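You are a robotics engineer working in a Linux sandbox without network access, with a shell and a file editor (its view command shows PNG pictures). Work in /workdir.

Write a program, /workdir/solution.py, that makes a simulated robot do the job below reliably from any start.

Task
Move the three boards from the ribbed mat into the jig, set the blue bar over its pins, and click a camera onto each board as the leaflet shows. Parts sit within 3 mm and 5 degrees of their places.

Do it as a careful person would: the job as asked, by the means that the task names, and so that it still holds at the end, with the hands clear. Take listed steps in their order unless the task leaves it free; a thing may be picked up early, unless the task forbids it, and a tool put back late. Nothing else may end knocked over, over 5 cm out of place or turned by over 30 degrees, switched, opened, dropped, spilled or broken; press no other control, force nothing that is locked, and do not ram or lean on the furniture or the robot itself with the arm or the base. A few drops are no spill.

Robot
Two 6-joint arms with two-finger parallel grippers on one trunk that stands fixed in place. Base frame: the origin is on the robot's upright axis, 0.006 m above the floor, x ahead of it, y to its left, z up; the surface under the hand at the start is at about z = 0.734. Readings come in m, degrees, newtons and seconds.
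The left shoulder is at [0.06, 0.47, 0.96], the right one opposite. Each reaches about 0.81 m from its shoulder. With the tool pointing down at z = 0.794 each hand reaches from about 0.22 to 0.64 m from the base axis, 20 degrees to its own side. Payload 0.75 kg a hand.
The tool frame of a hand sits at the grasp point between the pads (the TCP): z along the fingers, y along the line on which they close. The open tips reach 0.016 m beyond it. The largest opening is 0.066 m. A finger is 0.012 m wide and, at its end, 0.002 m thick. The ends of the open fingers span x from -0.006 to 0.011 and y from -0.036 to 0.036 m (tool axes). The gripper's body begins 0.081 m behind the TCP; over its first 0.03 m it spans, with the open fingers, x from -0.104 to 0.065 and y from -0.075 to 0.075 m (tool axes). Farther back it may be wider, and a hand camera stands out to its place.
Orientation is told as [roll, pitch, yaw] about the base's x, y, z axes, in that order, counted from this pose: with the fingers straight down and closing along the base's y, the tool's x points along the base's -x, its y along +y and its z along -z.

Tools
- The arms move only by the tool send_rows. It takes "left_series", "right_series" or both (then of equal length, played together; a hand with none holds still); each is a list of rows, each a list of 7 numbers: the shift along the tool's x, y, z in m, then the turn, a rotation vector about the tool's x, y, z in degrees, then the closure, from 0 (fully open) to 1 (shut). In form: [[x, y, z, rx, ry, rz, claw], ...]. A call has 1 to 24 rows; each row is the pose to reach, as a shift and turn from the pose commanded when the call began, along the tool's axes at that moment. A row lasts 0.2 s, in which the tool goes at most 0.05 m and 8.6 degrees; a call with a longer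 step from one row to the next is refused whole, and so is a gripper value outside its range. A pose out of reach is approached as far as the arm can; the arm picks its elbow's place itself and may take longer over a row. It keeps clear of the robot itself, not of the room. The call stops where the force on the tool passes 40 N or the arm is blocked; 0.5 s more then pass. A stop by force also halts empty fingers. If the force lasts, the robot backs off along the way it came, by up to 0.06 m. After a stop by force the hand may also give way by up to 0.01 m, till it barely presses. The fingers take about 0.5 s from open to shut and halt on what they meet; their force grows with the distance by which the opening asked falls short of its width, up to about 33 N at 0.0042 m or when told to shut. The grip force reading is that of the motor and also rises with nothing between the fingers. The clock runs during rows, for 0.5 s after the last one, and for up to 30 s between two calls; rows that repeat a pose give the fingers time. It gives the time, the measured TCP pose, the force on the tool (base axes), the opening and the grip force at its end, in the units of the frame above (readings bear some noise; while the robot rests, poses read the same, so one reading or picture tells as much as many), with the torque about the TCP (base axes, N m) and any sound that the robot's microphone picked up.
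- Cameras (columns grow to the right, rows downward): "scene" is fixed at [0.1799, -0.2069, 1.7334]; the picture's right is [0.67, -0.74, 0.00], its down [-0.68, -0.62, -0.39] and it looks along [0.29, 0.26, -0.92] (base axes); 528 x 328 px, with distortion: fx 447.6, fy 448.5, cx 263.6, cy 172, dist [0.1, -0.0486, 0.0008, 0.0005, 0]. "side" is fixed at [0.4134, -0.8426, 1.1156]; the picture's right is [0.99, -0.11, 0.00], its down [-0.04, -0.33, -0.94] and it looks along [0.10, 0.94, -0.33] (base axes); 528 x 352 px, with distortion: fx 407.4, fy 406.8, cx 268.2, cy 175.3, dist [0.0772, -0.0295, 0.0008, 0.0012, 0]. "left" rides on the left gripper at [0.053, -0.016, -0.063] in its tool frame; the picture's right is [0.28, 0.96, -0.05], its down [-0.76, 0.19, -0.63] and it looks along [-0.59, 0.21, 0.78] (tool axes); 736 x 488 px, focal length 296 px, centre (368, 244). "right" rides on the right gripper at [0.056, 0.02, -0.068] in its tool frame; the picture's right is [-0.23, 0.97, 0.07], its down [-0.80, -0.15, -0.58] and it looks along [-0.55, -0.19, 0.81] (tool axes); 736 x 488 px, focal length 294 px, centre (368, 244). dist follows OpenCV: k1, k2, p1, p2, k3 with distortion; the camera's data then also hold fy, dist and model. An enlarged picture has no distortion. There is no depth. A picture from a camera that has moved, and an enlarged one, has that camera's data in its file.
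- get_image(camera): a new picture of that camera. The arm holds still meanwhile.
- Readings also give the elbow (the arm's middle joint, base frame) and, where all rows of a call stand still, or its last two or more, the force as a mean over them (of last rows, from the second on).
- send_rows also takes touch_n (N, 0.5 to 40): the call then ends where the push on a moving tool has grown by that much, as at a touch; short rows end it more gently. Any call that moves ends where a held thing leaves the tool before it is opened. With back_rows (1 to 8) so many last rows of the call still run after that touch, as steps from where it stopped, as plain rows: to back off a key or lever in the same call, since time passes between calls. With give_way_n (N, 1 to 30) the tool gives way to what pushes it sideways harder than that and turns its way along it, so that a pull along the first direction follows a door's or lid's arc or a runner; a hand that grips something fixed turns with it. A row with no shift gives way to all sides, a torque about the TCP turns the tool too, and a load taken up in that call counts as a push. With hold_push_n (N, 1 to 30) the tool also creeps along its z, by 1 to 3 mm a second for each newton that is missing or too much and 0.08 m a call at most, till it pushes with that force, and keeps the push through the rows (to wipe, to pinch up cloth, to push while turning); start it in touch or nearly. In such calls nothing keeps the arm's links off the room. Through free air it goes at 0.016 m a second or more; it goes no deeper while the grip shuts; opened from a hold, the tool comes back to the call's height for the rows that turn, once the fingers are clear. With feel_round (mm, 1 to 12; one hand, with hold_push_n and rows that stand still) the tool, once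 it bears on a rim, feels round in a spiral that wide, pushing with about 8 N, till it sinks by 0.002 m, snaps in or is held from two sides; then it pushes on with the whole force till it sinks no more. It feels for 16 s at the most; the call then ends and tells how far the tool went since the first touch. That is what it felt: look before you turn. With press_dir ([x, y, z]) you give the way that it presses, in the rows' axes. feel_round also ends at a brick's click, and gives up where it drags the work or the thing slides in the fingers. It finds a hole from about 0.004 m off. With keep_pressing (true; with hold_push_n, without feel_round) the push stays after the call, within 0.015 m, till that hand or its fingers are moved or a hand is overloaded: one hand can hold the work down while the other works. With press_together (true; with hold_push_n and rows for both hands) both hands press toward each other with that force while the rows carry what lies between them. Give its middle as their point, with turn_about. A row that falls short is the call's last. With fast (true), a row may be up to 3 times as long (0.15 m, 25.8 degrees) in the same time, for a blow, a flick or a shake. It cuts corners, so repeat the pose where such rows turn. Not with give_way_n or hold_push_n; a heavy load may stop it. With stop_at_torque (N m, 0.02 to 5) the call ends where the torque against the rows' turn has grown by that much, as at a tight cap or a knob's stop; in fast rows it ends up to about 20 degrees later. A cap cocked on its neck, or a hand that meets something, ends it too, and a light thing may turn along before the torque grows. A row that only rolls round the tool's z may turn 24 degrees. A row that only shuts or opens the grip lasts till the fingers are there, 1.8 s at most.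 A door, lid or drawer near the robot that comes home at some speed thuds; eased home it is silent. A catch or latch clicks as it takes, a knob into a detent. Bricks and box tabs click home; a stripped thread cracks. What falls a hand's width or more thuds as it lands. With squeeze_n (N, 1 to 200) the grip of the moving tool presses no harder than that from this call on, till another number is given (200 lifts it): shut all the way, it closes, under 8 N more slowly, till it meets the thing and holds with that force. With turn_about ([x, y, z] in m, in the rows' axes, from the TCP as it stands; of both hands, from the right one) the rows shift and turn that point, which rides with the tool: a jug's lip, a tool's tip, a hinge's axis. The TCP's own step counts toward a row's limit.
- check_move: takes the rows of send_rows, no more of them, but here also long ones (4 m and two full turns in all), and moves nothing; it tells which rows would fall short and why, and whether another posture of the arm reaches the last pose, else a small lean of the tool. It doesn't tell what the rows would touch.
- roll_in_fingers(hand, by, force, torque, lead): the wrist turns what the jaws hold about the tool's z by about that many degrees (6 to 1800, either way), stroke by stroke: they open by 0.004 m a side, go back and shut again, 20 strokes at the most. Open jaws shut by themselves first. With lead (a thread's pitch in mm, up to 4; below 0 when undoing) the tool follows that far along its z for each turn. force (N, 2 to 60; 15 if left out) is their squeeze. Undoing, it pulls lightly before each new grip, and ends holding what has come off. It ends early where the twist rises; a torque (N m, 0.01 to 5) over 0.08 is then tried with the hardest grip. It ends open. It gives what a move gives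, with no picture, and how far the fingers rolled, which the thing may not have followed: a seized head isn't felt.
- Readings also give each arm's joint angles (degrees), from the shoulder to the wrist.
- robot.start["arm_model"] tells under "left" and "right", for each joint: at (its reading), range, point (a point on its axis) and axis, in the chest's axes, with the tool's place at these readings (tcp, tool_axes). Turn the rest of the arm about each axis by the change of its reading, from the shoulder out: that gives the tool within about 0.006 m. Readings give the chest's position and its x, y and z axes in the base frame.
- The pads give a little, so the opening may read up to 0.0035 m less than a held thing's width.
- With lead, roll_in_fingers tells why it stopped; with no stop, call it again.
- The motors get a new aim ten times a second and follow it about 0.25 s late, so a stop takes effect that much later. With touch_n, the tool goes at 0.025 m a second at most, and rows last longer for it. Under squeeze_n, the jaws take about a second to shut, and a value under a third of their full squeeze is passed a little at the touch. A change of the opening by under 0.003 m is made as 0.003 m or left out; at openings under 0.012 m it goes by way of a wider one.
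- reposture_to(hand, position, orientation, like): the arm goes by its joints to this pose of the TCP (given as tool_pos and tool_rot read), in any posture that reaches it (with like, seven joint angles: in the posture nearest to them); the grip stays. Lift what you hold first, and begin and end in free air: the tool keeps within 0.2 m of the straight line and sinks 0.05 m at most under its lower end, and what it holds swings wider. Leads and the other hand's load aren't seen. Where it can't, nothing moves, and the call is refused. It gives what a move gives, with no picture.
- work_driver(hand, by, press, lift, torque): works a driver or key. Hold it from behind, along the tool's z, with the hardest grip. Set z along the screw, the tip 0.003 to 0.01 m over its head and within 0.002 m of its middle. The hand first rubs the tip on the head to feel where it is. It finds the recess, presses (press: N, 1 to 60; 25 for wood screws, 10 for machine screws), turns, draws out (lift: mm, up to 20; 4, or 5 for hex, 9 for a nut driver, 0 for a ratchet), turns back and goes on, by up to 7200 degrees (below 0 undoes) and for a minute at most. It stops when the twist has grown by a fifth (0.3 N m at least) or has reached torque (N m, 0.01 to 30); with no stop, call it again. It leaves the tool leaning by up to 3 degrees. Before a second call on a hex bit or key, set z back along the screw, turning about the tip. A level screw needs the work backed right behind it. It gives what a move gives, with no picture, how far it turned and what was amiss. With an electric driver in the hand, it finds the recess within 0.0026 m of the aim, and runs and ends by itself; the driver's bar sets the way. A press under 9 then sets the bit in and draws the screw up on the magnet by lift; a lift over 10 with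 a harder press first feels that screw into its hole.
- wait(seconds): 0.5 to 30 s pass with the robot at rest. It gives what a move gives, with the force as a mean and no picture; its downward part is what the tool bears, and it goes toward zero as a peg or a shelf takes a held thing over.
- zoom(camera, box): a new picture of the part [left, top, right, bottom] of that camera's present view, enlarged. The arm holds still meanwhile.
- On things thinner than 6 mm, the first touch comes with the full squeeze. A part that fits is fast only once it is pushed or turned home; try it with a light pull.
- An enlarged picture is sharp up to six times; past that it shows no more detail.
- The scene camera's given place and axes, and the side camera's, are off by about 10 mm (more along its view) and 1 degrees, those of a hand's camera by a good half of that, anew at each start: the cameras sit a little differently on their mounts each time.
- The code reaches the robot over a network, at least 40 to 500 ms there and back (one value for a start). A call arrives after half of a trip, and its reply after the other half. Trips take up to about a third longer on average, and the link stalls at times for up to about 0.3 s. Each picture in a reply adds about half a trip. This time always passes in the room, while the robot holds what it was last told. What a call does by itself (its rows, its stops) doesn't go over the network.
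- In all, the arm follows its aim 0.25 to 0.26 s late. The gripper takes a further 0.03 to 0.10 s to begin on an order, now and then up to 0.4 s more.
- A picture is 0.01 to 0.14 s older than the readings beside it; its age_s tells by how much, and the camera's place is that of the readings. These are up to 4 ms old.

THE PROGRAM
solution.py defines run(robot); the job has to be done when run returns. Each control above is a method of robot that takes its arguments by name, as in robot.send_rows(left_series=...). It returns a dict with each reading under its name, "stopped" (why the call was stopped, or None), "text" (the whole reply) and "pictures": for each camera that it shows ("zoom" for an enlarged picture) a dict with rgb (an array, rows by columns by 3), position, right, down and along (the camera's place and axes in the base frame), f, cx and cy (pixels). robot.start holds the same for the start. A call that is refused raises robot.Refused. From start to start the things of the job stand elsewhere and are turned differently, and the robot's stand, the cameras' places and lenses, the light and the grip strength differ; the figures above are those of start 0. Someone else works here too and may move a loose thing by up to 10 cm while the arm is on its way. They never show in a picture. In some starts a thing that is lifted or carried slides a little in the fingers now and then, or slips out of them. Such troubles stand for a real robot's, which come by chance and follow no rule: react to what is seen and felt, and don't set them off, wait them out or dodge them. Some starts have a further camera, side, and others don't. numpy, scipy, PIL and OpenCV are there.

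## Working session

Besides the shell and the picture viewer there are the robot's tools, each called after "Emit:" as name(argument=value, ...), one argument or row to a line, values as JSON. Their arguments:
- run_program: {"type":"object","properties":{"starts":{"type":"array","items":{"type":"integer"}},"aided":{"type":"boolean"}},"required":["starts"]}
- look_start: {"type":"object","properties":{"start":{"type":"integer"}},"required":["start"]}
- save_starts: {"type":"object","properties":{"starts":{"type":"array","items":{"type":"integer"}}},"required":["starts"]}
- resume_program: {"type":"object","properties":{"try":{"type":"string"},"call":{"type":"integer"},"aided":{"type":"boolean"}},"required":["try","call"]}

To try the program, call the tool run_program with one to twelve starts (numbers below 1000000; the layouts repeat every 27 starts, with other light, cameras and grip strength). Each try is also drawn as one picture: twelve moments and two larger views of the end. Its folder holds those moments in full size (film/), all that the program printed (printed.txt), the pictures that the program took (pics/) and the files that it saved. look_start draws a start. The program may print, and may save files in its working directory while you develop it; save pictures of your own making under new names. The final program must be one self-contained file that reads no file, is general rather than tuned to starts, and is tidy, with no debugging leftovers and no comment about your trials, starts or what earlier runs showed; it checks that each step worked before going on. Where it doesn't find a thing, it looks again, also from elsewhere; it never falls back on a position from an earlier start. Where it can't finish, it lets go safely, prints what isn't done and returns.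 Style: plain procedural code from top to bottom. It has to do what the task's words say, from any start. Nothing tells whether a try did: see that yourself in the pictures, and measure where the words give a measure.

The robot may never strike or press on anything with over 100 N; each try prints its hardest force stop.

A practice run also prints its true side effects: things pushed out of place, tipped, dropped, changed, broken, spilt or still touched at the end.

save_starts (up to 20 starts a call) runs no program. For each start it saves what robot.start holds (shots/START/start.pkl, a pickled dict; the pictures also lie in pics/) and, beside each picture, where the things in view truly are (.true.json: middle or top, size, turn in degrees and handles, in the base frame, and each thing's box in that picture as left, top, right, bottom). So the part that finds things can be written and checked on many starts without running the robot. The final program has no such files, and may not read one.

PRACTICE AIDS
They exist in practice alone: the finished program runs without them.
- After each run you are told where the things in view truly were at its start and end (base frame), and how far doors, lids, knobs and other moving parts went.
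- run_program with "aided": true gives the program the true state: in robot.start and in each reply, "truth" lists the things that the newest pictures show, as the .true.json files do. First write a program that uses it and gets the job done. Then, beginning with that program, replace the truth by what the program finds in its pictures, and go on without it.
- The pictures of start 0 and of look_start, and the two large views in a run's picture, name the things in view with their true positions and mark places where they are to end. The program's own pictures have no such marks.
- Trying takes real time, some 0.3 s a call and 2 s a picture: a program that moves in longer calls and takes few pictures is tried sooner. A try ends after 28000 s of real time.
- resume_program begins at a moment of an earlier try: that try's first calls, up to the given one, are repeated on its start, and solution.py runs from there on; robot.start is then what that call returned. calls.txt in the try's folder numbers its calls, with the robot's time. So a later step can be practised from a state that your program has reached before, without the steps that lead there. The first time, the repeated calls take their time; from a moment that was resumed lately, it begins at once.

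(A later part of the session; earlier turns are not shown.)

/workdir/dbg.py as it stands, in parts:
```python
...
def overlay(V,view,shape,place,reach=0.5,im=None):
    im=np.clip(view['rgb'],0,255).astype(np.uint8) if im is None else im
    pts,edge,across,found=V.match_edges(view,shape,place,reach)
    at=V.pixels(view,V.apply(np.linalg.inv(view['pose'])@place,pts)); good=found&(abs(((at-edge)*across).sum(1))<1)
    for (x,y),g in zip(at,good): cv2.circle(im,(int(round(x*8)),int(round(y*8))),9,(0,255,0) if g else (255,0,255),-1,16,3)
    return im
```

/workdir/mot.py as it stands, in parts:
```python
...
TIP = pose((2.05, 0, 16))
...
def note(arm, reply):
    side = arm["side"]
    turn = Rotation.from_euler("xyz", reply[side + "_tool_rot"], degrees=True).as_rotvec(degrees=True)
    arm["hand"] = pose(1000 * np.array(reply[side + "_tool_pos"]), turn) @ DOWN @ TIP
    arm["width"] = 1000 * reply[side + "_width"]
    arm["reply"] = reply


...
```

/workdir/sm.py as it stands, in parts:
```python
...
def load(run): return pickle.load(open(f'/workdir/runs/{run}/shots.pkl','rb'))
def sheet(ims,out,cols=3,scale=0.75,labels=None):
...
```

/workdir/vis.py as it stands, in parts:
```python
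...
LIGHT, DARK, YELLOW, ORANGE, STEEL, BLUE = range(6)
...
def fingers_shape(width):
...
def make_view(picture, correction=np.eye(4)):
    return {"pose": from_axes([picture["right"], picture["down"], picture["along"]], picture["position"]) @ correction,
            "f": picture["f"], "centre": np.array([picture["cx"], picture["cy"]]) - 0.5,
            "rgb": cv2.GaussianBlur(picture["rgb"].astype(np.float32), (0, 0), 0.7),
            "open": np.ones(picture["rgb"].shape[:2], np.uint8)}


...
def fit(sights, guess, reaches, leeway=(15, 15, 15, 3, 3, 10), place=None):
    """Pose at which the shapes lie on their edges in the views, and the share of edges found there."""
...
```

```bash
cd /workdir && cat vis.py
```

```text
import cv2
import numpy as np
from numpy.linalg import inv, norm
from scipy.spatial.transform import Rotation

# ---------------------------------------------------------------- poses (mm, degrees)


def pose(position=(0, 0, 0), turn=(0, 0, 0)):
    """4x4 pose from a position and a rotation vector."""
    T = np.eye(4)
    T[:3, :3] = Rotation.from_rotvec(turn, degrees=True).as_matrix()
    T[:3, 3] = position
    return T


def from_axes(axes, position):
    return pose(1000 * np.array(position), Rotation.from_matrix(np.transpose(axes)).as_rotvec(degrees=True))


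def turn_of(T):
    return Rotation.from_matrix(T[:3, :3]).as_rotvec(degrees=True)


def yaw_of(T):
    return np.degrees(np.arctan2(T[1, 0], T[0, 0]))


def apply(T, points):
    return np.asarray(points, float) @ T[:3, :3].T + T[:3, 3]


# ---------------------------------------------------------------- shapes of the things
# A shape is a list of edge samples: point, direction, height of the foot below it, tint.
# The tint is the change of colour met when crossing the edge from its right to its left.

TINTS = np.array([[.4, .4, .4], [-.4, -.4, -.4], [.5, .5, -1], [1, 0, -1], [-1, 0, 1], [0, -1, 1]], np.float32)
LIGHT, DARK, YELLOW, ORANGE, STEEL, BLUE = range(6)


def line(start, end, tint, step, foot=None):
    start, end = np.array(start, float), np.array(end, float)
    count = max(1, int(norm(end - start) / step))
    points = start + (end - start) * np.arange(1, count + 1)[:, None] / (count + 1)
    feet = points[:, 2] if foot is None else np.full(count, foot)
    return np.c_[points, np.tile((end - start) / norm(end - start), (count, 1)), feet, np.full(count, tint)]


def patch(x0, x1, y0, y1, z, tint, step, foot=None, sides=(0, 1, 2, 3)):
    corners = [(x0, y0, z), (x1, y0, z), (x1, y1, z), (x0, y1, z), (x0, y0, z)]
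    return np.vstack([line(corners[i], corners[i + 1], tint, step, foot) for i in sides])


def disc(x, y, z, radius, tint, count, foot=None):
    c, s = np.cos(np.arange(count) * 2 * np.pi / count), np.sin(np.arange(count) * 2 * np.pi / count)
    one = np.ones(count)
    return np.c_[x + radius * c, y + radius * s, z * one, -s, c, 0 * one, (z if foot is None else foot) * one, tint * one]


def print_frame(x0, x1, y0, y1, step, sides=(0, 1, 2, 3)):
    w = 0.24
    return np.vstack([patch(x0 - w, x1 + w, y0 - w, y1 + w, 0, LIGHT, step, sides=sides),
                      patch(x0 + w, x1 - w, y0 + w, y1 - w, 0, DARK, step, sides=sides)])


def fingers_shape(width):
    edges = []
    for side in (1, -1):
        corners = np.array([(12, 12.6, -9), (7.04, 1.66, 16), (7.04, .06, 16), (-2.94, .06, 16), (-17.06, 3.9, -24)])
        corners = ((corners + (0, width / 2, 0)) * (1, side, 1))[::side]
        edges += [line(a, b, LIGHT, 0.8) for a, b in zip(corners, corners[1:])]
    return np.vstack(edges)


BOARD_ROUGH = np.vstack([
    patch(-60.8, -28.8, -30.1, 30.7, .5, LIGHT, 3), disc(46.5, 16.5, 4.5, 12.1, YELLOW, 24, foot=.6),
    disc(46.5, 16.5, 4.75, 9.85, STEEL, 20), patch(45, 53.5, -20.1, -11.9, 3.6, LIGHT, 3)])
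BOARD_FINE = np.vstack(
    [disc(-33.1 - 7.6 * i, y, .67, 1, DARK, 8) for i in range(4) for y in (22, 7.8, -6.8, -21)]
    + [disc(-22.5, y, 0, 1.69, LIGHT, 12) for y in np.arange(-17, 19, 5)]
    + [disc(x, y, 0, 2.65, LIGHT, 16) for x, y in ((57.5, -23.1), (5.5, 27), (2.5, -26.5), (-25, 25.5), (-25.5, -24))]
    + [print_frame(-18, 26, -17, 24, 2), print_frame(28.38, 34.19, -13.84, -1.19, 1)])
MODULE = np.vstack([
    disc(0, 0, 4.44, 3.27, DARK, 36, foot=4), disc(0, 0, 4.44, 1.33, BLUE, 12),
    patch(-15.86, -14.91, -7.4, 2.37, .79, LIGHT, .45), patch(-13.3, -5, -3.02, 3.02, .26, ORANGE, .6, sides=(0, 2)),
    line((-7.53, 2.3, .37), (-7.53, -2.3, .37), BLUE, .6), line((-13.5, -2.8, .79), (-13.5, 2.8, .79), STEEL, .6, foot=.26)])
SLOTS = (94, 0, -94)
JIG = np.vstack(
    [patch(-108, 108, -159.1, 159.1, 0, ORANGE, 6, foot=-7.7)]
    + [patch(-89.5, 100.1, y - 22.3, y + 22.3, 9.9, STEEL, 6, foot=0, sides=(0, 1, 2)) for y in SLOTS])
POSTS = np.vstack(
    [patch(x0, x1, y + side * middle - half, y + side * middle + half, 20.9, LIGHT, 1.5)
     for y in SLOTS for side in (1, -1)
     for x0, x1, middle, half in ((-69.3, -60, 35.8, 1.6), (2.15, 14.5, 35.8, 1.6), (-99.4, -96.3, 20.95, 4.65))])
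BAR = np.vstack([patch(-152, 152, -8, 8, 0, BLUE, 4), disc(-144, 0, 0, 4.7, DARK, 20), disc(144, 0, 0, 4.7, DARK, 20)])
MAT = patch(-128, 128, -102, 102, 0, DARK, 6)
REST = patch(-48, 48, -52, 52, 0, LIGHT, 4)

# ---------------------------------------------------------------- finding shapes in pictures


def make_view(picture, correction=np.eye(4)):
    return {"pose": from_axes([picture["right"], picture["down"], picture["along"]], picture["position"]) @ correction,
            "f": picture["f"], "centre": np.array([picture["cx"], picture["cy"]]) - 0.5,
            "rgb": cv2.GaussianBlur(picture["rgb"].astype(np.float32), (0, 0), 0.7),
            "open": np.ones(picture["rgb"].shape[:2], np.uint8)}


def pixels(view, local):
    """Pixels of points given in the camera's axes."""
    return local[..., :2] / np.maximum(local[..., 2:], 1) * view["f"] + view["centre"]


def sample(image, at):
    at = at.astype(np.float32)
    return cv2.remap(image, at[..., 0], at[..., 1], cv2.INTER_LINEAR)


def silhouette(shape, eye):
    """Edge points as seen from eye: a side that faces it shows its foot."""
    points = shape[:, :3].copy()
    facing = np.cross(eye - points, shape[:, 3:6])[:, 2] > 0
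    points[facing, 2] = shape[facing, 6]
    return points


def match_edges(view, shape, place, reach):
    """Looks across each edge of the shape for the step in colour that belongs to it."""
    to_camera = inv(view["pose"]) @ place
    points = silhouette(shape, inv(to_camera)[:3, 3])
    local = apply(to_camera, points)
    at = pixels(view, local)
    shown = (sample(view["open"], at[None])[0] > 0) & (local[:, 2] > 10)
    points, local, at, shape = points[shown], local[shown], at[shown], shape[shown]
    if not shown.any():
        return points, at, at, np.zeros(0, bool)
    along = pixels(view, local + 0.1 * shape[:, 3:6] @ to_camera[:3, :3].T) - at
    along /= norm(along, axis=1, keepdims=True)
    across = np.c_[along[:, 1], -along[:, 0]]
    span = int(np.clip(reach * view["f"] / np.median(local[:, 2]), 2, 40)) + 2
    steps = np.arange(-span, span + 1)
    strip = sum(sample(view["rgb"], at[:, None] + steps[:, None] * across[:, None] + k * along[:, None]) for k in (-1, 0, 1)) / 3
    rise = np.einsum("nsc,nc->ns", strip[:, 2:] - strip[:, :-2], TINTS[shape[:, 7].astype(int)])
    before, here, after = rise[:, :-2], rise[:, 1:-1], rise[:, 2:]
    merit = np.sqrt(here * ((here >= before) & (here > after) & (here > 7))) * np.exp(-(steps[2:-2] / span) ** 2)
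    best = np.arange(len(at)), merit.argmax(1)
    offset = steps[2:-2][best[1]] + (before - after)[best] / np.minimum(2 * (before - 2 * here + after)[best], -1e-6)
    return points, at + offset[:, None] * across, across, merit[best] > 0


def fit(sights, guess, reaches, leeway=(15, 15, 15, 3, 3, 10), place=None):
    """Pose at which the shapes lie on their edges in the views, and the share of edges found there."""
    place = guess if place is None else place
    stiffness = 1 / np.square(leeway)
    for reach in reaches:
        matches = [match_edges(view, shape, place, reach) for view, shape in sights]
        for _ in range(3):
            drift = inv(guess) @ place
            normal, pull, hits = np.diag(stiffness), stiffness * np.r_[drift[:3, 3], turn_of(drift)], []
            for (view, _), (points, edge, across, found) in zip(sights, matches):
                to_camera = inv(view["pose"]) @ place
                local = apply(to_camera, points)
                scale = view["f"] / local[:, 2]
                error = ((pixels(view, local) - edge) * across).sum(1)
                slope = scale[:, None] * np.c_[across, -(across * local[:, :2]).sum(1) / local[:, 2]] @ to_camera[:3, :3]
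                slope = np.c_[slope, np.radians(np.cross(points, slope))]
                spread = np.maximum(0.6, reach * scale / 2.5)
                weight = found / (1 + (error / spread) ** 2) ** 2 / (2 * spread) ** 2
                normal += slope.T @ (slope * weight[:, None])
                pull += slope.T @ (weight * error)
                hits += list(found & (abs(error) < np.maximum(1, reach * scale / 2)))
            change = -np.linalg.solve(normal, pull)
            place = place @ pose(change[:3], change[3:])
    return place, np.sum(hits) / max(len(hits), 0.3 * len(sights[0][1]))


def top_view(view, frame, half, grain):
    """The picture laid on the plane z = 0 of frame: rows run along y, columns along x."""
    xs, ys = (np.arange(-n, n + 1) * grain for n in np.ceil(np.divide(half, grain)))
    local = apply(inv(view["pose"]) @ frame, np.stack(np.broadcast_arrays(xs, ys[:, None], 0), -1))
    at = pixels(view, local)
    blur = 0.4 * grain * view["f"] / norm(view["pose"][:3, 3] - frame[:3, 3])
    shown = cv2.erode(sample(view["open"], at) * (local[..., 2] > 10), np.ones((5, 5)))
    return sample(cv2.GaussianBlur(view["rgb"], (0, 0), blur), at), shown


def scan(view, shape, guess, reach, turns, grain, count=1):
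    """The likeliest poses of the shape in its plane, within reach of the guess."""
    eye = apply(inv(guess), view["pose"][:3, 3])
    rim = int(norm(shape[:, :3], axis=1).max() * 1.2 / grain) + 2
    image, shown = top_view(view, guess, np.ones(2) * reach + rim * grain, grain)
    image = cv2.GaussianBlur(image, (0, 0), 1)
    angles = np.arange(16) * np.pi / 8
    answer = {}
    for tint in np.unique(shape[:, 7]):
        down, right = np.gradient(image @ TINTS[int(tint)])
        gain = shown / (np.hypot(down, right) + 1 + image.mean(2) / 25)
        answer[tint] = [((right * np.cos(a) + down * np.sin(a)) * gain).astype(np.float32) for a in angles]
    size = np.subtract(shown.shape, 2 * rim)
    best, best_turn = np.full(size, -1e9, np.float32), np.zeros(size)
    for turn in turns:
        turned = pose(turn=(0, 0, turn))
        points = apply(turned, silhouette(shape, apply(inv(turned), eye)))
        points = eye + (points - eye) * eye[2] / (eye[2] - points[:, 2:])
        cells = np.clip(np.round(points[:, :2] / grain).astype(int) + rim, 0, 2 * rim)
        facing = np.round((np.arctan2(shape[:, 3], -shape[:, 4]) + np.radians(turn)) * 8 / np.pi).astype(int) % 16
        score = np.zeros(size, np.float32)
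        for (x, y), way, tint in zip(cells, facing, shape[:, 7]):
            score += answer[tint][way][y:y + size[0], x:x + size[1]]
        best_turn[score > best] = turn
        best = np.maximum(best, score)
    places = []
    for _ in range(count):
        y, x = np.unravel_index(best.argmax(), size)
        places.append((guess @ pose(((x - size[1] // 2) * grain, (y - size[0] // 2) * grain, 0), (0, 0, best_turn[y, x])),
                       best[y, x] / len(shape)))
        cv2.circle(best, (int(x), int(y)), rim // 2, -1e9, -1)
    return places
```

```bash
cd /workdir && cat mot.py && cat solution.py && cat dbg.py && cat pf2.py && cat sm.py && cat stats.py
```

```text
from vis import *

# ---------------------------------------------------------------- the arms
# Hand poses are those of the middle of the finger tips, with the axes of the tool.

TIP = pose((2.05, 0, 16))
DOWN = pose(turn=(0, 180, 0))
SHOULDERS = {"left": np.array([60, 470, 960]), "right": np.array([60, -470, 960])}
UPPER_ARM, FOREARM, WRIST = 305.8, 300.0, pose((0, 0, 199.7)) @ TIP
FRICTION = np.array([.25, .55, .25, .15, .15, .25])


class Mishap(Exception):
    """A step did not work out."""


def wrist_of(side, hands):
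    return (hands @ inv(WRIST))[..., :3, 3] - SHOULDERS[side]


def joints_for(side, hands):
    x, y, z = wrist_of(side, hands).T
    bend = np.arccos(np.clip((x * x + y * y + z * z - UPPER_ARM ** 2 - FOREARM ** 2) / (2 * UPPER_ARM * FOREARM), -1, 1))
    swing = np.arctan2(y, x)
    lift = np.arctan2(np.hypot(x, y), z) - np.arctan2(FOREARM * np.sin(bend), UPPER_ARM + FOREARM * np.cos(bend))
    forearm = Rotation.from_euler("ZY", np.c_[swing, lift + bend])
    return np.degrees(np.c_[swing, lift, bend, (forearm.inv() * Rotation.from_matrix(hands[:, :3, :3])).as_euler("ZYZ")])


def hand_at(side, q):
    return (pose(SHOULDERS[side], (0, 0, q[0])) @ pose(turn=(0, q[1], 0)) @ pose((0, 0, UPPER_ARM), (0, q[2], 0))
            @ pose((0, 0, FOREARM), (0, 0, q[3])) @ pose(turn=(0, q[4], 0)) @ pose(turn=(0, 0, q[5])) @ WRIST)


def spare_reach(side, hands):
    """How far each hand pose is from the arm's limits, in about mm."""
    q = joints_for(side, hands)
    return np.min([598 - norm(wrist_of(side, hands), axis=1), 2 * (81 - q[:, 1]), 2 * (q[:, 4] - 12), 2 * (124 - q[:, 4]),
                   2 * (172 - abs(q[:, 5]))], axis=0)


def note(arm, reply):
    side = arm["side"]
    turn = Rotation.from_euler("xyz", reply[side + "_tool_rot"], degrees=True).as_rotvec(degrees=True)
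    arm["hand"] = pose(1000 * np.array(reply[side + "_tool_pos"]), turn) @ DOWN @ TIP
    arm["width"] = 1000 * reply[side + "_width"]
    arm["reply"] = reply


def take_aim(arm):
    """Gives the arm an absolute aim where it stands, from which later rows are counted."""
    side, reply = arm["side"], arm["reply"]
    arm["aim"] = arm["hand"]
    note(arm, arm["robot"].reposture_to(hand=side, position=list(reply[side + "_tool_pos"]),
                                        orientation=list(reply[side + "_tool_rot"]), like=list(reply[side + "_joint angles"])))
    arm["sag"] = np.subtract(*joints_for(side, np.array([arm["aim"], arm["hand"]])))


def send(arm, aims, **options):
    for first in range(0, len(aims), 24):
        steps = [TIP @ inv(arm["aim"]) @ aim @ inv(TIP) for aim in aims[first:first + 24]]
        rows = [[*(step[:3, 3] / 1000).tolist(), *turn_of(step).tolist(), arm["claw"]] for step in steps]
        note(arm, arm["robot"].send_rows(**{arm["side"] + "_series": rows}, **options))
        arm["aim"] = aims[first:first + 24][-1]
        if arm["reply"]["stopped"]:
            arm["aim"] = arm["hand"]
            raise Mishap(f"the {arm['side']} arm was stopped: {arm['reply']['stopped']}")


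def follow(arm, path, settle=3):
    """Leads the hand along the path, aiming each joint ahead by its sag and its friction."""
    side = arm["side"]
    q = joints_for(side, np.array([arm["hand"], *path]))
    ways = np.clip(np.diff(q, axis=0) * len(path) / 0.1, -1, 1)
    aims = [hand_at(side, angles) for angles in q[1:] + arm["sag"] + FRICTION * ways]
    send(arm, aims + aims[-1:] * settle)
    arm["sag"] = arm["sag"] + 0.6 * np.clip(q[-1] - joints_for(side, arm["hand"][None])[0], -1.5, 1.5)


def between(start, end, step, spin=0):
    """Poses on the straight way to end; the turn about the vertical is made spin whole turns longer."""
    change = Rotation.from_matrix(end[:3, :3] @ start[:3, :3].T).as_quat(canonical=True)
    yaw = 2 * np.degrees(np.arctan2(change[2], change[3])) + 360 * spin
    tilt = turn_of(pose(turn=(0, 0, -yaw)) @ end @ inv(start))
    shift = end[:3, 3] - start[:3, 3]
    count = int(max(norm(shift) / step, np.hypot(yaw, norm(tilt)) / 6)) + 1
    upright = pose(turn=turn_of(start))
    return [pose(start[:3, 3] + k * shift, (0, 0, k * yaw)) @ pose(turn=k * tilt) @ upright
            for k in np.arange(1, count + 1) / count]


def raised(place, height):
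    return pose((0, 0, height)) @ place


def glide(arm, goal, step=5):
    follow(arm, between(arm["hand"], goal, step))


def set_opening(arm, width, **options):
    arm["claw"] = float(np.clip(1 - width / 66, 0, 1))
    send(arm, [arm["aim"]] * 3, **options)


# ---------------------------------------------------------------- the hand cameras


def hide_fingers(view, hand, width):
    for side in (1, -1):
        corners = np.array([(8, -1, 17), (-4, -1, 17), (-29, 4, -50), (-29, 90, -50), (16, 90, -14), (14, 15, -9), (8, 3, 17)])
        local = apply(inv(view["pose"]) @ hand, (corners + (0, width / 2, 0)) * (1, side, 1))
        cv2.fillPoly(view["open"], [np.int32(pixels(view, local))], 0)


def look(arm, points=None, fingers=False):
    """A picture of the hand's camera, enlarged to the points if there are any."""
    camera, lens = arm["hand"] @ arm["mount"], arm["lens"]
    if points is None:
        picture = arm["robot"].get_image(camera=arm["side"])["pictures"][arm["side"]]
    else:
        size = np.array(lens["open"].shape[::-1])
        at = np.clip(pixels(lens, apply(inv(camera), points)), 0, size)
        extent = size * np.clip((np.ptp(at, axis=0) / size).max(), 1 / 6, 1)
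        corner = np.clip((at.min(0) + at.max(0) - extent) / 2, 0, size - extent)
        picture = arm["robot"].zoom(camera=arm["side"], box=[*corner.tolist(), *(corner + extent).tolist()])["pictures"]["zoom"]
    view = make_view(picture)
    view["pose"] = camera
    if not fingers:
        hide_fingers(view, arm["hand"], arm["width"])
    return view


def calibrate(arm):
    """Finds the camera's true place on the hand from the outline of the fingers."""
    given = arm["hand"] @ inv(TIP)
    shape = fingers_shape(arm["width"])
    wide = look(arm, fingers=True)
    tool, _ = fit([(wide, shape)], given, (12, 10, 8, 6, 4, 3, 2, 1), (4, 4, 4, .3, .3, .3))
    close = look(arm, apply(tool, shape[shape[:, 2] > 0, :3]), fingers=True)
    tool, share = fit([(wide, shape), (close, shape)], given, (1, .6, .4, .3), (4, 4, 4, .3, .3, .3), tool)
    if share < 0.6:
        raise Mishap(f"the {arm['side']} fingers were not made out")
    arm["mount"] = inv(tool @ TIP) @ wide["pose"]
    return share


def make_arm(robot, side):
    arm = {"robot": robot, "side": side, "claw": 0.0, "lens": make_view(robot.start["pictures"][side])}
    note(arm, robot.start)
    arm["mount"] = inv(arm["hand"]) @ arm["lens"]["pose"]
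    take_aim(arm)
    return arm
import sys,pickle; sys.path.insert(0,'/workdir')
from mot import *
def run(robot):
    np.set_printoptions(suppress=True,precision=2,linewidth=200)
    out=[]
    def keep(tag,arm,v): out.append(dict(v,rgb=np.uint8(np.clip(v['rgb']+.5,0,255)),tag=tag,side=arm['side'],hand=arm['hand'],mount=arm['mount']))
    def at(x,y,z,yaw=0,lean=0): return pose((x,y,z),(0,0,yaw))@pose(turn=(0,-lean,0))@DOWN
    arms={s:make_arm(robot,s) for s in ('left','right')}
    for s,k in (('left',1),('right',-1)):
        a=arms[s]; print(s,a['sag'],joints_for(s,a['hand'][None]),a['reply'][s+'_joint angles'])
        glide(a,at(300,520*k,950),30); m=a['mount']; print(calibrate(a),(inv(m)@a['mount'])[:3,3],turn_of(inv(m)@a['mount'])); keep('park',a,look(a))
    for s,k in (('left',1),('right',-1)):
        a=arms[s]
        for x,y,z,l in ((300,200,1020,0),(480,220,1020,0),(450,100,1020,8)):
            T=at(x,y*k,z,0,l); glide(a,T,30); print(spare_reach(s,T[None]),(a['hand']-T)[:3,3],a['sag']); keep('s',a,look(a))
        for T in (at(550,200*k,850,0,15),at(600,60*k,850,0,30)):
          glide(a,T,30); print('spare',spare_reach(s,T[None]),(a['hand']-T)[:3,3],a['sag'])
          for i in range(8):
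            glide(a,T); print('  ',(a['hand']-T)[:3,3],turn_of(inv(T)@a['hand']),a['sag'])
          for dz in (-10,-20,-25,-5,-25):
            glide(a,raised(T,dz)); print(' dz',dz,(a['hand']-raised(T,dz))[:3,3],a['sag'])
        glide(a,at(300,520*k,950),30)
    pickle.dump(out,open('views.pkl','wb'))
import cv2,numpy as np
from sm import sheet,load
def overlay(V,view,shape,place,reach=0.5,im=None):
    im=np.clip(view['rgb'],0,255).astype(np.uint8) if im is None else im
    pts,edge,across,found=V.match_edges(view,shape,place,reach)
    at=V.pixels(view,V.apply(np.linalg.inv(view['pose'])@place,pts)); good=found&(abs(((at-edge)*across).sum(1))<1)
    for (x,y),g in zip(at,good): cv2.circle(im,(int(round(x*8)),int(round(y*8))),9,(0,255,0) if g else (255,0,255),-1,16,3)
    return im
"""offline: fit shape parameters with the production matcher"""
import vis as V
from vis import *
from dbg import *
def mv(a):
    v=V.make_view(a['p']|{'rgb':a['rgb']}); return v
def pfit(shape_of,par,free,groups,places,reaches,posefree=True):
    for reach in reaches:
        S=shape_of(par); S=np.c_[S,np.arange(len(S))]
        obs=[]
        for g,(views,P) in enumerate(zip(groups,places)):
            for v in views:
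                T=inv(v['pose'])@P; eye=inv(T)[:3,3]; pts=V.silhouette(S,eye); loc=apply(T,pts); at=V.pixels(v,loc)
                idx=np.where((V.sample(v['open'],at[None])[0]>0)&(loc[:,2]>10))[0]
                if not len(idx): continue
                _,e,n,f=V.match_edges(v,S,P,reach); obs.append((g,v,idx[f],e[f],n[f],eye))
        for it in range(3):
            S0=shape_of(par); dS=[shape_of({**par,k:par[k]+1e-5}) for k in free]
            N=len(free)+6*len(groups); H=np.eye(N)*np.r_[[1]*len(free),[.01 if posefree else 1e9]*6*len(groups)]; G=np.zeros(N); al=[]
            for g,v,idx,e,n,eye in obs:
                T=inv(v['pose'])@places[g]; pts=V.silhouette(S0,eye)[idx]; loc=apply(T,pts); sc=v['f']/loc[:,2]
                r=((V.pixels(v,loc)-e)*n).sum(1); sl=sc[:,None]*np.c_[n,-(n*loc[:,:2]).sum(1)/loc[:,2]]@T[:3,:3]
                J=np.zeros((len(r),N))
                for j,d in enumerate(dS):
                    if len(d)==len(S0): J[:,j]=(sl*(V.silhouette(d,eye)[idx]-pts)).sum(1)/1e-5
                J[:,len(free)+6*g:][:,:6]=np.c_[sl,np.radians(np.cross(pts,sl))]
                sp=np.maximum(.5,reach*sc/3); w=1/(1+(r/sp)**2)**2/sp**2; H+=J.T@(J*w[:,None]); G+=J.T@(w*r); al+=list(r)
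            d=-np.linalg.solve(H,G); new={**par,**{k:par[k]+d[j] for j,k in enumerate(free)}}
            places=[P@pose(*d[len(free)+6*g:][:6].reshape(2,3)) for g,P in enumerate(places)]
            same=len(shape_of(new))==len(S0); par=new
            if not same: break
        print(reach,len(al),np.median(np.abs(al)).round(2),end=' | ')
    print(); print({k:round(float(x),2) for k,x in par.items()}); return par,places
def multi(views,rough,fine,G):
    best=(0,None)
    for dz in (-8,-4,0,4,8):
        v=views[0]; (P,sc),=scan(v,rough,G@pose((0,0,dz)),25,np.arange(-8,9,2),1)
        P,q=fit([(v,rough)],G,[3,2,1,1],place=P); P,q=fit([(v,fine) for v in views],G,[1,.7,.5,.4,.3,.3],place=P)
        if q>best[0]: best=(q,P)
    return best
import pickle,sys,numpy as np,cv2
def load(run): return pickle.load(open(f'/workdir/runs/{run}/shots.pkl','rb'))
def sheet(ims,out,cols=3,scale=0.75,labels=None):
    T=[]
    for k,im in enumerate(ims):
        t=cv2.resize(im,None,fx=scale,fy=scale,interpolation=cv2.INTER_AREA if scale<1 else cv2.INTER_CUBIC).copy()
        if labels: cv2.putText(t,str(labels[k]),(4,18),0,0.55,(255,255,0),2)
        T.append(t)
    h=max(t.shape[0] for t in T); w=max(t.shape[1] for t in T)
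    W=np.zeros((h*((len(T)+cols-1)//cols),w*cols,3),np.uint8)
    for k,t in enumerate(T): W[k//cols*h:k//cols*h+t.shape[0],k%cols*w:k%cols*w+t.shape[1]]=t
    cv2.imwrite(out,W[...,::-1])
if __name__=='__main__':
    A=load(sys.argv[1]); idx=eval(sys.argv[5])
    sheet([A[i]['rgb'] for i in idx],sys.argv[2],int(sys.argv[3]),float(sys.argv[4]),[f"{i} {A[i]['tag']}" for i in idx])
import pickle,json,glob,numpy as np,cv2
def ray(p,uv):
    K=np.array([[p['f'],0,p['cx']],[0,p.get('fy',p['f']),p['cy']],[0,0,1]])
    n=cv2.undistortPoints(np.asarray(uv,float).reshape(-1,1,2),K,np.asarray(p.get('dist',np.zeros(5)),float)).reshape(-1,2)
    return n[:,:1]*p['right']+n[:,1:]*p['down']+p['along']
def hit(p,uv,z):
    d=ray(p,uv); return p['position']+d*((z-p['position'][2])/d[:,2:])
def proj(p,X):
    Y=(X-p['position'])@np.array([p['right'],p['down'],p['along']]).T
    K=np.array([[p['f'],0,p['cx']],[0,p.get('fy',p['f']),p['cy']],[0,0,1]])
    return cv2.projectPoints(Y.reshape(-1,1,3),np.zeros(3),np.zeros(3),K,np.asarray(p.get('dist',np.zeros(5)),float))[0].reshape(-1,2)
def truth(i):
    seen={}
    for f in glob.glob(f'/workdir/shots/{i}/pics/*.true.json'):
        for t in json.load(open(f))['things']:
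            t.pop('box',None); seen[json.dumps(t)]=t
    return list(seen.values())
if __name__=='__main__':
  tiles=[]
  for i in range(27):
    s=pickle.load(open(f'shots/{i}/start.pkl','rb')); T=truth(i)
    p=s['pictures']['scene']
    z=[t for t in T if t['name']=='hold-down bar'][0]['foot_top_z'][0]
    xs=np.arange(0.9,0.15,-0.002); ys=np.arange(0.55,-0.55,-0.002)
    X=np.stack(np.broadcast_arrays(xs[:,None],ys[None,:],z+0.01),-1).reshape(-1,3)
    uv=proj(p,X).reshape(len(xs),len(ys),2).astype(np.float32)
    im=cv2.remap(p['rgb'],uv[...,0],uv[...,1],cv2.INTER_LINEAR)
    for sy in (0.47,-0.47):
        cv2.circle(im,(int((0.55-sy)/0.002),int((0.9-0.06)/0.002)),300,(255,255,0),1)
    cv2.putText(im,str(i),(5,25),0,1,(255,0,0),2)
    tiles.append(im)
    print(i,z,list(s['pictures']),s['arm_model']['left']['point'][1],s['chest position'],s['left_tool_pos'],s['right_tool_pos'],[(t['centre'][:2],t['yaw']) for t in T if t['name']=='terminal board'])
  for k in range(3):
    W=np.vstack([np.hstack(tiles[k*9+r*3:k*9+r*3+3]) for r in range(3)])
    cv2.imwrite(f'v/top{k}.png',W[...,::-1])
```

```bash
cd /workdir && ls runs runs/012_start0 runs/012_start0/pics && cat > t.py <<'EOF'
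import pickle, vis as V
from mot import *
from dbg import *
np.set_printoptions(suppress=True,precision=2,linewidth=200)
ims=[]
for i in (0,3,13,5,7,9):
    s=pickle.load(open(f'shots/{i}/start.pkl','rb'))
    for side in ('left','right'):
        arm={'side':side}; note(arm,s); v=make_view(s['pictures'][side]); given=arm['hand']@inv(TIP)
        for tint in (LIGHT,DARK):
            sh=fingers_shape(arm['width']); sh[:,7]=tint
            tool,q=fit([(v,sh)],given,(12,10,8,6,4,3,2,1,.6,.4),(4,4,4,.3,.3,.3))
            print(i,side,tint,round(q,2),(inv(given)@tool)[:3,3],end=' | ')
        print()
        ims.append(overlay(V,v,sh,tool))
sheet(ims[:6],'v/a.png',3,.7)
EOF
python t.py
```

```text
runs:
003_start0
004_start0
005_start10
006_start10
007_start10
008_start10
010_start10
011_start10
012_start0
012_start13
012_start3

runs/012_start0:
calls.txt
film
film.png
pics
printed.txt
solution.py

runs/012_start0/pics:
000_left.json
000_left.png
000_right.json
000_right.png
000_scene.json
000_scene.png
000_side.json
000_side.png
005_left.json
005_left.png
006_zoom.json
006_zoom.png
0 left 0 0.11 [-4.8   1.88  0.81] | 0 left 1 0.88 [-1.73  0.89  1.8 ] | 
0 right 0 0.17 [-2.28 -3.15  1.26] | 0 right 1 0.98 [ 7.96  3.21 -7.71] | 
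3 left 0 0.12 [-3.01  3.45  2.9 ] | 3 left 1 0.34 [ 7.35  0.58 -1.86] | 
3 right 0 0.07 [-3.6   0.43  1.53] | 3 right 1 0.99 [ 0.72  1.06 -4.82] | 
13 left 0 0.17 [-5.68 -1.56 -1.47] | 13 left 1 0.52 [ 9.74 -2.18 -3.31] | 
13 right 0 0.16 [-0.06 -1.38  2.29] | 13 right 1 0.98 [ 0.96 -1.09 -3.55] | 
5 left 0 0.16 [ 0.61 -2.53  0.86] | 5 left 1 0.83 [-3.73  1.54  4.81] | 
5 right 0 0.1 [0.14 4.27 0.23] | 5 right 1 1.0 [ 1.46 -4.46  3.91] | 
7 left 0 0.16 [4.63 1.3  0.04] | 7 left 1 0.84 [ 0.91 -5.7   3.1 ] | 
7 right 0 0.16 [ 4.27 -5.24 -3.69] | 7 right 1 0.55 [-4.68  0.67 -0.49] | 
9 left 0 0.16 [1.08 4.55 0.37] | 9 left 1 0.7 [-2.79 -1.4   0.88] | 
9 right 0 0.16 [ 6.43 -4.35  0.28] | 9 right 1 1.0 [-4.76  2.24  4.4 ] | 
```

```bash
cd /workdir && sed -i 's/edges += \[line(a, b, LIGHT, 0.8)/edges += [line(a, b, DARK, 0.8)/' vis.py
```

```text
(no output)
```

Emit:
run_program(
  starts=[0,3,13],
)

```text
start 0: the program ran to its end; ended at 142 s after 80 calls; force stops 0; side effects: none; picture: runs/013_start0/film.png
truly, at the start (base frame, m): terminal board middle [0.418, 0.369, 0.754], turned 130.0 degrees; terminal board middle [0.481, 0.261, 0.754], turned -63.0 degrees; terminal board middle [0.5, 0.171, 0.754], turned -72.0 degrees; hold-down bar middle [0.375, -0.146, 0.743], turned 93.0 degrees; scanner camera module middle [0.503, -0.333, 0.752], turned -68.0 degrees; scanner camera module middle [0.519, -0.378, 0.752], turned -57.0 degrees; scanner camera module middle [0.551, -0.315, 0.752], turned -69.0 degrees; scanner camera module middle [0.567, -0.36, 0.752], turned 95.0 degrees; first receipt printer middle [0.343, 0.309, 0.759], turned to -12.9 degrees (shut 0.0, open 40.0); module rest middle [0.535, -0.344, 0.742],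 turned -70.0 degrees; ribbed foam mat middle [0.49, 0.283, 0.741], turned -63.0 degrees; third receipt printer middle [0.59, 0.2, 0.766], turned to 0.0 degrees (shut 0.0, open 40.0); second receipt printer middle [0.566, 0.302, 0.766], turned to 0.0 degrees (shut 0.0, open 40.0)
truly, at the end (base frame, m): terminal board middle [0.418, 0.369, 0.754], turned 130.0 degrees; terminal board middle [0.481, 0.261, 0.754], turned -63.0 degrees; terminal board middle [0.5, 0.171, 0.754], turned -72.0 degrees; hold-down bar middle [0.375, -0.146, 0.743], turned 93.0 degrees; scanner camera module middle [0.503, -0.333, 0.752], turned -68.0 degrees; scanner camera module middle [0.519, -0.378, 0.752], turned -57.0 degrees; scanner camera module middle [0.551, -0.315, 0.752], turned -69.0 degrees; scanner camera module middle [0.567, -0.36, 0.752], turned 95.0 degrees; first receipt printer middle [0.343, 0.309, 0.759], turned to -12.9 degrees (shut 0.0, open 40.0); module rest middle [0.535, -0.344, 0.742], turned -70.0 degrees; ribbed foam mat middle [0.49, 0.283, 0.741], turned -63.0 degrees; second receipt printer middle [0.566, 0.302, 0.766], turned to 0.0 degrees (shut 0.0, open 40.0); carton of foam pads middle [0.716, 0.436, 0.872], turned -120.0 degrees
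truly, parts that move: first receipt printer turns from 0 (shut) to 40 (open) degrees: -12.9 at the start, -12.9 to -12.9 on the way, -12.9 at the end; third receipt printer turns from 0 (shut) to 40 (open) degrees: 0 at the start, 0 to 0 on the way, 0 at the end; second receipt printer turns from 0 (shut) to 40 (open) degrees: 0 at the start, 0 to 0 on the way, 0 at the end
0.6  -0.27 -2.39] [ 0.17 -1.58 -0.81  0.25  0.05 -0.11]
 dz -25 [-0.18  0.28  3.12] [ 0.15 -1.34 -0.94  0.3  -0.03 -0.13]
 dz -5 [-0.65  0.85 -4.01] [ 0.14 -1.42 -1.16  0.32  0.06  0.06]
 dz -25 [ 1.93 -1.69  6.76] [ 0.13 -1.65 -0.26  0.4  -0.5  -0.19]
[76.96] [-0.22 -1.19 -4.18] [ 0.02 -0.74 -0.6  -0.03 -0.15 -0.03]
[35.3] [ 0.77 -0.53 -3.79] [ 0.1  -0.91 -0.75 -0.07 -0.01  0.04]
[12.37] [-2.86  2.3  -0.73] [-0.1  -0.9  -0.84 -0.15 -0.02 -0.06]
spare [64.02] [ 2.57 -1.53  0.63] [ 0.   -0.93 -0.75  0.04  0.1  -0.05]
   [-1.12 -0.13 -0.2 ] [0.13 0.3  0.1 ] [-0.02 -0.95 -0.71 -0.01 -0.12 -0.1 ]
   [-0.37  0.71 -0.09] [-0.08  0.1  -0.29] [-0.04 -0.98 -0.66 -0.09 -0.17  0.1 ]
   [0.16 0.94 0.01] [-0.15  0.   -0.19] [-0.06 -1.02 -0.59 -0.18 -0.15  0.25]
   [0.19 0.83 0.02] [-0.13 -0.1  -0.1 ] [-0.09 -1.02 -0.58 -0.2  -0.06  0.29]
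   [0.06 0.27 0.01] [ 0.1 -0.  -0. ] [-0.12 -1.07 -0.49 -0.14 -0.14  0.23]
   [ 0.42  0.53 -0.58] [-0.1 -0.2 -0. ] [-0.14 -1.08 -0.57 -0.1   0.08  0.18]
   [ 0.42  0.53 -0.58] [-0.1 -0.2 -0. ] [-0.16 -1.09 -0.64 -0.06  0.29  0.13]
   [-1.22 -0.99 -0.9 ] [0.33 0.3  0.1 ] [-0.18 -1.12 -0.66  0.01  0.08  0.01]
 dz -10 [0.89 0.95 2.22] [-0.18 -1.1  -0.44 -0.06 -0.06 -0.04]
 dz -20 [-0.16  0.26  0.83] [-0.19 -0.92 -0.72 -0.05  0.25 -0.01]
 dz -25 [-1.65 -0.58 -1.3 ] [-0.22 -0.97 -0.74 -0.06  0.04  0.08]
 dz -5 [-1.41 -0.61 -4.91] [-0.24 -1.29 -0.67 -0.06 -0.13  0.09]
 dz -25 [2.66 1.08 2.54] [-0.24 -1.22 -0.58  0.08  0.13 -0.09]
spare [-4.04] [-1.65 -0.84 -2.01] [-0.25 -0.83 -1.48  0.06  0.47 -0.07]
   [-1.25 -0.54 -2.01] [ 0.1   0.3  -0.35] [-0.25 -0.68 -1.96  0.01  0.6   0.04]
   [ 0.47  0.11 -0.2 ] [0.35 0.2  0.26] [-0.27 -1.58 -1.06 -0.06 -0.3   0.26]
   [ 0.95  1.38 -1.77] [-0.25 -0.1   0.26] [-0.26 -1.95 -0.54 -0.15 -0.28  0.19]
   [-0.08 -0.66  1.22] [ 0.2 -0.  -0. ] [-0.27 -1.97 -0.36 -0.08 -0.52  0.22]
   [-0.08  1.01  1.22] [-0.35 -0.    0.26] [-0.26 -1.84 -0.48 -0.24 -0.37  0.13]
   [0.9  1.09 2.25] [-0.3  -0.3   0.17] [-0.26 -1.81 -0.34 -0.25 -0.27  0.09]
   [-0.6  -0.62 -3.49] [ 0.05  0.1  -0.26] [-0.25 -1.56 -1.22 -0.19  0.25  0.01]
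   [0.9  0.78 6.15] [-0.25 -0.3   0.26] [-0.25 -1.55 -0.61 -0.24 -0.1   0.09]
 dz -10 [1.7  0.2  3.85] [-0.18 -1.47 -0.38 -0.3  -0.1   0.07]
 dz -20 [ 1.63 -1.22  3.86] [-0.13 -1.28 -0.41 -0.1  -0.12 -0.01]
 dz -25 [ 0.05 -0.82 -1.81] [-0.07 -1.48 -0.15 -0.24 -0.31  0.01]
 dz -5 [-0.08 -1.58 -5.82] [-0.01 -1.77 -0.16 -0.28 -0.31 -0.02]
 dz -25 [2.28 0.09 6.58] [ 0.05 -1.46 -0.14 -0.19 -0.21  0.  ]

start 3: the program ran to its end; ended at 127 s after 80 calls; force stops 0; side effects: none; picture: runs/013_start3/film.png
truly, at the start (base frame, m): terminal board middle [0.49, 0.364, 0.757], turned -77.0 degrees; terminal board middle [0.506, 0.283, 0.757], turned 112.0 degrees; terminal board middle [0.564, 0.165, 0.757], turned 97.0 degrees; hold-down bar middle [0.355, -0.035, 0.746], turned 102.0 degrees; scanner camera module middle [0.481, -0.274, 0.755], turned -106.0 degrees; scanner camera module middle [0.466, -0.319, 0.755], turned -111.0 degrees; scanner camera module middle [0.533, -0.287, 0.755], turned -105.0 degrees; scanner camera module middle [0.514, -0.333, 0.755], turned 66.0 degrees; third receipt printer middle [0.469, 0.154, 0.762], turned to -12.9 degrees (shut 0.0, open 40.0); second receipt printer middle [0.417, 0.247, 0.762], turned to -12.9 degrees (shut 0.0, open 40.0); ribbed foam mat middle [0.551, 0.277, 0.745], turned -74.0 degrees; first receipt printer middle [0.582, 0.385, 0.769], turned to -0.0 degrees (shut 0.0, open 40.0); module rest middle [0.499, -0.303, 0.745], turned -108.0 degrees
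truly, at the end (base frame, m): terminal board middle [0.49, 0.364, 0.757], turned -77.0 degrees; terminal board middle [0.506, 0.283, 0.757], turned 112.0 degrees; terminal board middle [0.564, 0.165, 0.757], turned 97.0 degrees; hold-down bar middle [0.355, -0.035, 0.746], turned 102.0 degrees; scanner camera module middle [0.481, -0.274, 0.755], turned -106.0 degrees; scanner camera module middle [0.466, -0.319, 0.755], turned -111.0 degrees; scanner camera module middle [0.533, -0.287, 0.755], turned -105.0 degrees; scanner camera module middle [0.514, -0.333, 0.755], turned 66.0 degrees; second receipt printer middle [0.417, 0.247, 0.762], turned to -12.9 degrees (shut 0.0, open 40.0); first receipt printer middle [0.582, 0.385, 0.769], turned to -0.0 degrees (shut 0.0, open 40.0); module rest middle [0.499, -0.303, 0.745], turned -108.0 degrees; ribbed foam mat middle [0.551, 0.277, 0.745], turned -74.0 degrees
truly, parts that move: third receipt printer turns from 0 (shut) to 40 (open) degrees: -12.9 at the start, -12.9 to -12.9 on the way, -12.9 at the end; second receipt printer turns from 0 (shut) to 40 (open) degrees: -12.9 at the start, -12.9 to -12.9 on the way, -12.9 at the end; first receipt printer turns from 0 (shut) to 40 (open) degrees: -0 at the start, -0 to -0 on the way, -0 at the end
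.07 -1.41 -1.44  0.04  0.35  0.21]
 dz -25 [ 1.38 -1.04  6.09] [ 0.07 -0.97 -1.76 -0.05  0.67  0.46]
 dz -5 [-2.11  1.7  -4.03] [ 0.07 -0.71 -2.63 -0.05  0.88  0.62]
 dz -25 [ 0.47 -1.08  3.1 ] [ 0.08 -1.37 -1.73  0.19 -0.02  0.12]
[76.96] [-0.29 -0.03 -3.18] [ 0.03 -0.96 -0.36  0.04 -0.05  0.14]
[35.3] [-1.86 -0.47 -3.39] [-0.02 -0.89 -0.86  0.07  0.09 -0.14]
[12.37] [-4.99  3.22 -3.33] [-0.39 -0.78 -1.43  0.06  0.3  -0.14]
spare [64.02] [ 5.99 -1.69 -2.58] [-0.1  -1.37 -0.67  0.02  0.23 -0.04]
   [ 2.13 -0.84 -2.69] [0.18 0.1  0.29] [ 0.   -1.73 -0.33  0.06  0.15 -0.14]
   [-0.37  0.28 -0.09] [ 0.07  0.1  -0.1 ] [-0.03 -1.77 -0.27  0.06  0.04 -0.12]
   [-1.17 -0.12 -0.89] [ 0.05  0.1  -0.19] [-0.06 -1.73 -0.44  0.07  0.1  -0.05]
   [-1.58 -1.06  0.1 ] [0.23 0.5  0.1 ] [-0.04 -1.71 -0.4  -0.02 -0.27 -0.04]
   [ 0.82 -0.5   0.02] [ 0.03 -0.2   0.1 ] [-0.01 -1.7  -0.44  0.08 -0.15 -0.12]
   [-1.15 -0.82 -0.3 ] [ 0.07  0.4  -0.1 ] [ 0.03 -1.7  -0.44 -0.06 -0.37  0.05]
   [ 0.16 -0.37 -0.09] [-0.1 -0.   0. ] [ 0.08 -1.67 -0.5  -0.12 -0.3   0.12]
   [-0.04 -0.6  -0.19] [ 0. -0.  0.] [ 0.11 -1.64 -0.58 -0.13 -0.24  0.15]
 dz -10 [1.6  0.42 5.23] [ 0.09 -1.41 -0.41  0.02 -0.38 -0.01]
 dz -20 [1.33 2.09 2.64] [ 0.08 -1.2  -0.54 -0.11  0.07 -0.05]
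 dz -25 [ 0.42 -0.22  1.52] [ 0.06 -1.11 -0.55  0.02  0.05 -0.07]
 dz -5 [-0.98 -0.28 -6.2 ] [ 0.05 -1.51 -0.53  0.01  0.08 -0.07]
 dz -25 [0.09 1.62 5.22] [ 0.04 -1.23 -0.41 -0.24 -0.12  0.18]
spare [-4.04] [-4.7   3.95 -4.93] [-0.32 -2.12  0.49 -0.2  -1.02  0.37]
   [ 2.85 -0.96 -2.77] [-0.1  -0.1   0.35] [-0.16 -2.57  1.05 -0.27 -0.98  0.36]
   [ 0.12 -1.16 -1.08] [ 0.2  -0.   -0.17] [-0.14 -2.47  0.73 -0.16 -0.85  0.36]
   [-1.38 -1.46 -6.22] [ 0.2  0.4 -0. ] [-0.12 -2.21 -0.17 -0.15 -0.26  0.08]
   [ 0.25 -0.44  4.33] [-0.2  -0.1   0.17] [-0.07 -1.81 -0.49 -0.22 -0.19  0.07]
   [ 0.58 -0.22  4.64] [-0.25 -0.2   0.26] [-0.02 -1.42 -0.78 -0.26 -0.08  0.  ]
   [ 0.98 -0.38  2.94] [-0.05 -0.2   0.09] [ 0.01 -1.36 -0.6  -0.24 -0.18  0.06]
   [ 1.28 -0.06  0.94] [-0.15 -0.2   0.09] [ 0.06 -1.38 -0.5  -0.24 -0.09  0.08]
   [ 0.35 -0.09  4.53] [ 0.   -0.1   0.35] [ 0.07 -1.41  0.06 -0.26 -0.54  0.06]
 dz -10 [ -0.48  -1.14 -10.42] [ 0.08 -1.9  -0.07 -0.19 -0.3   0.25]
 dz -20 [-0.33 -0.76 -2.  ] [ 0.1  -2.03 -0.   -0.19 -0.4   0.24]
 dz -25 [-0.43  0.42 -2.6 ] [ 0.1  -2.21  0.09 -0.3  -0.39  0.21]
 dz -5 [0.73 0.8  9.56] [ 0.09 -1.93  0.56 -0.34 -0.78  0.26]
 dz -25 [-1.58 -0.62 -8.72] [ 0.1  -1.93 -0.34 -0.38 -0.08  0.29]

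start 13: the program ran to its end; ended at 148 s after 80 calls; force stops 0; side effects: none; picture: runs/013_start13/film.png
truly, at the start (base frame, m): terminal board middle [0.431, 0.408, 0.754], turned 102.0 degrees; terminal board middle [0.494, 0.324, 0.754], turned 93.0 degrees; terminal board middle [0.504, 0.249, 0.754], turned -85.0 degrees; hold-down bar middle [0.329, -0.07, 0.743], turned -32.0 degrees; scanner camera module middle [0.44, -0.258, 0.752], turned -63.0 degrees; scanner camera module middle [0.435, -0.302, 0.752], turned 96.0 degrees; scanner camera module middle [0.492, -0.265, 0.752], turned -99.0 degrees; scanner camera module middle [0.482, -0.311, 0.752], turned -110.0 degrees; module rest middle [0.46, -0.284, 0.742], turned -99.0 degrees; second receipt printer middle [0.398, 0.321, 0.759], turned to -12.9 degrees (shut 0.0, open 40.0); first receipt printer middle [0.337, 0.388, 0.759], turned to -12.9 degrees (shut 0.0, open 40.0)
truly, at the end (base frame, m): terminal board middle [0.431, 0.408, 0.754], turned 102.0 degrees; terminal board middle [0.494, 0.324, 0.754], turned 93.0 degrees; terminal board middle [0.504, 0.249, 0.754], turned -85.0 degrees; hold-down bar middle [0.329, -0.07, 0.743], turned -32.0 degrees; scanner camera module middle [0.44, -0.258, 0.752], turned -63.0 degrees; scanner camera module middle [0.435, -0.302, 0.752], turned 96.0 degrees; scanner camera module middle [0.492, -0.265, 0.752], turned -99.0 degrees; scanner camera module middle [0.482, -0.311, 0.752], turned -110.0 degrees; first receipt printer middle [0.337, 0.388, 0.759], turned to -12.9 degrees (shut 0.0, open 40.0); second receipt printer middle [0.398, 0.321, 0.759], turned to -12.9 degrees (shut 0.0, open 40.0);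 ribbed foam mat middle [0.505, 0.347, 0.742], turned -72.0 degrees; module rest middle [0.46, -0.284, 0.742], turned -99.0 degrees; third receipt printer middle [0.598, 0.257, 0.767], turned to 0.0 degrees (shut 0.0, open 40.0)
truly, parts that move: second receipt printer turns from 0 (shut) to 40 (open) degrees: -12.9 at the start, -12.9 to -12.9 on the way, -12.9 at the end; first receipt printer turns from 0 (shut) to 40 (open) degrees: -12.9 at the start, -12.9 to -12.9 on the way, -12.9 at the end; third receipt printer turns from 0 (shut) to 40 (open) degrees: 0 at the start, 0 to 0 on the way, 0 at the end
-20 [-0.5   0.04  2.75] [-0.07 -0.9  -1.68 -0.15  0.7   0.43]
 dz -25 [-2.28 -1.33 -0.32] [ 0.   -0.87 -1.69  0.07  0.54  0.4 ]
 dz -5 [-2.13  1.01 -5.95] [ 0.02 -0.94 -2.12  0.12  0.59  0.3 ]
 dz -25 [ 1.4  -1.12  2.25] [ 0.04 -1.23 -1.33  0.09  0.3   0.05]
[76.96] [-1.99 -3.21 -5.68] [ 0.03 -0.59 -0.8  -0.08  0.12 -0.  ]
[35.3] [-0.52 -1.27 -3.58] [ 0.03 -0.84 -0.8   0.05 -0.12  0.02]
[12.37] [-2.36  1.6  -1.43] [-0.11 -0.75 -1.1  -0.04  0.02  0.02]
spare [64.02] [3.87 0.02 0.03] [-0.02 -1.01 -0.67  0.07  0.07 -0.1 ]
   [ 0.78 -0.01 -1.3 ] [0.05 0.3  0.19] [ 0.03 -1.26 -0.34 -0.04 -0.17 -0.09]
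   [ 0.11 -0.05 -2.69] [ 0.17  0.2  -0.1 ] [ 0.03 -1.5  -0.22 -0.01 -0.22 -0.07]
   [ 0.06  0.3  -1.69] [ 0. -0.  0.] [ 0.01 -1.6  -0.25  0.   -0.1  -0.11]
   [-1.02 -0.03 -0.3 ] [ 0.1  0.3 -0. ] [-0.   -1.63 -0.19 -0.06 -0.3  -0.09]
   [ 0.09  0.86 -0.58] [-0.2 -0.1 -0. ] [-0.02 -1.63 -0.26 -0.12 -0.11 -0.08]
   [-0.47 -0.1  -0.49] [0.  0.1 0. ] [-0.02 -1.63 -0.31 -0.16 -0.11 -0.07]
   [-0.79 -0.53 -0.59] [ 0.1  0.2 -0. ] [-0.01 -1.64 -0.36 -0.18 -0.2  -0.06]
   [-0.99 -0.66 -0.49] [ 0.2  0.2 -0. ] [-0.03 -1.63 -0.41 -0.14 -0.32 -0.1 ]
 dz -10 [2.51 0.96 5.55] [-0.05 -1.34 -0.36  0.06 -0.13 -0.07]
 dz -20 [-0.03  0.93  2.63] [-0.07 -1.04 -0.64 -0.01  0.19 -0.22]
 dz -25 [-0.67  0.21 -0.39] [-0.07 -1.01 -0.72 -0.11  0.23  0.06]
 dz -5 [-3.02 -0.9  -6.22] [-0.06 -1.34 -0.78 -0.31  0.02  0.36]
 dz -25 [3.43 0.94 6.64] [-0.05 -1.19 -0.3  -0.2  -0.26  0.23]
spare [-4.04] [-2.28  0.12 -4.92] [-0.13 -1.19 -0.78 -0.18 -0.12  0.14]
   [-0.88 -1.57 -4.22] [ 0.25  0.4  -0.09] [-0.09 -1.12 -1.33 -0.21  0.07  0.08]
   [ 0.32 -1.56 -1.68] [ 0.2 -0.  -0. ] [-0.04 -0.95 -1.85 -0.09  0.32 -0.04]
   [ 0.75  0.72 -1.37] [-0.4  -0.1   0.17] [ 0.01 -0.82 -2.28 -0.2   0.84 -0.17]
   [ 1.75 -0.2   4.53] [ 0.05 -0.1   0.43] [ 0.07 -1.5  -1.38 -0.3  -0.06  0.05]
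   [2.63 1.18 1.86] [-0.25 -0.4   0.26] [ 0.11 -2.14 -0.48 -0.34 -0.48  0.21]
   [1.93 0.58 3.16] [-0.25 -0.4   0.26] [ 0.15 -2.27  0.06 -0.33 -0.57  0.23]
   [0.43 0.98 0.96] [-0.25 -0.4   0.26] [ 0.11 -1.97 -0.52 -0.2  -0.06 -0.1 ]
   [-1.35 -0.21 -0.21] [ 0.    0.3  -0.17] [ 0.11 -1.77 -0.87 -0.31 -0.04 -0.01]
 dz -10 [1.61 0.99 7.7 ] [ 0.08 -1.48 -0.72 -0.17 -0.04 -0.04]
 dz -20 [-0.07  1.22  1.76] [ 0.04 -0.99 -1.57 -0.06  0.62 -0.34]
 dz -25 [-0.12  0.54  3.54] [ 0.01 -0.7  -1.8  -0.03  0.69 -0.31]
 dz -5 [-1.51 -1.77 -8.33] [-0.   -0.93 -2.18  0.09  0.79 -0.47]
 dz -25 [0.2  1.42 2.75] [-0.03 -0.64 -2.51  0.08  1.12 -0.61]
```

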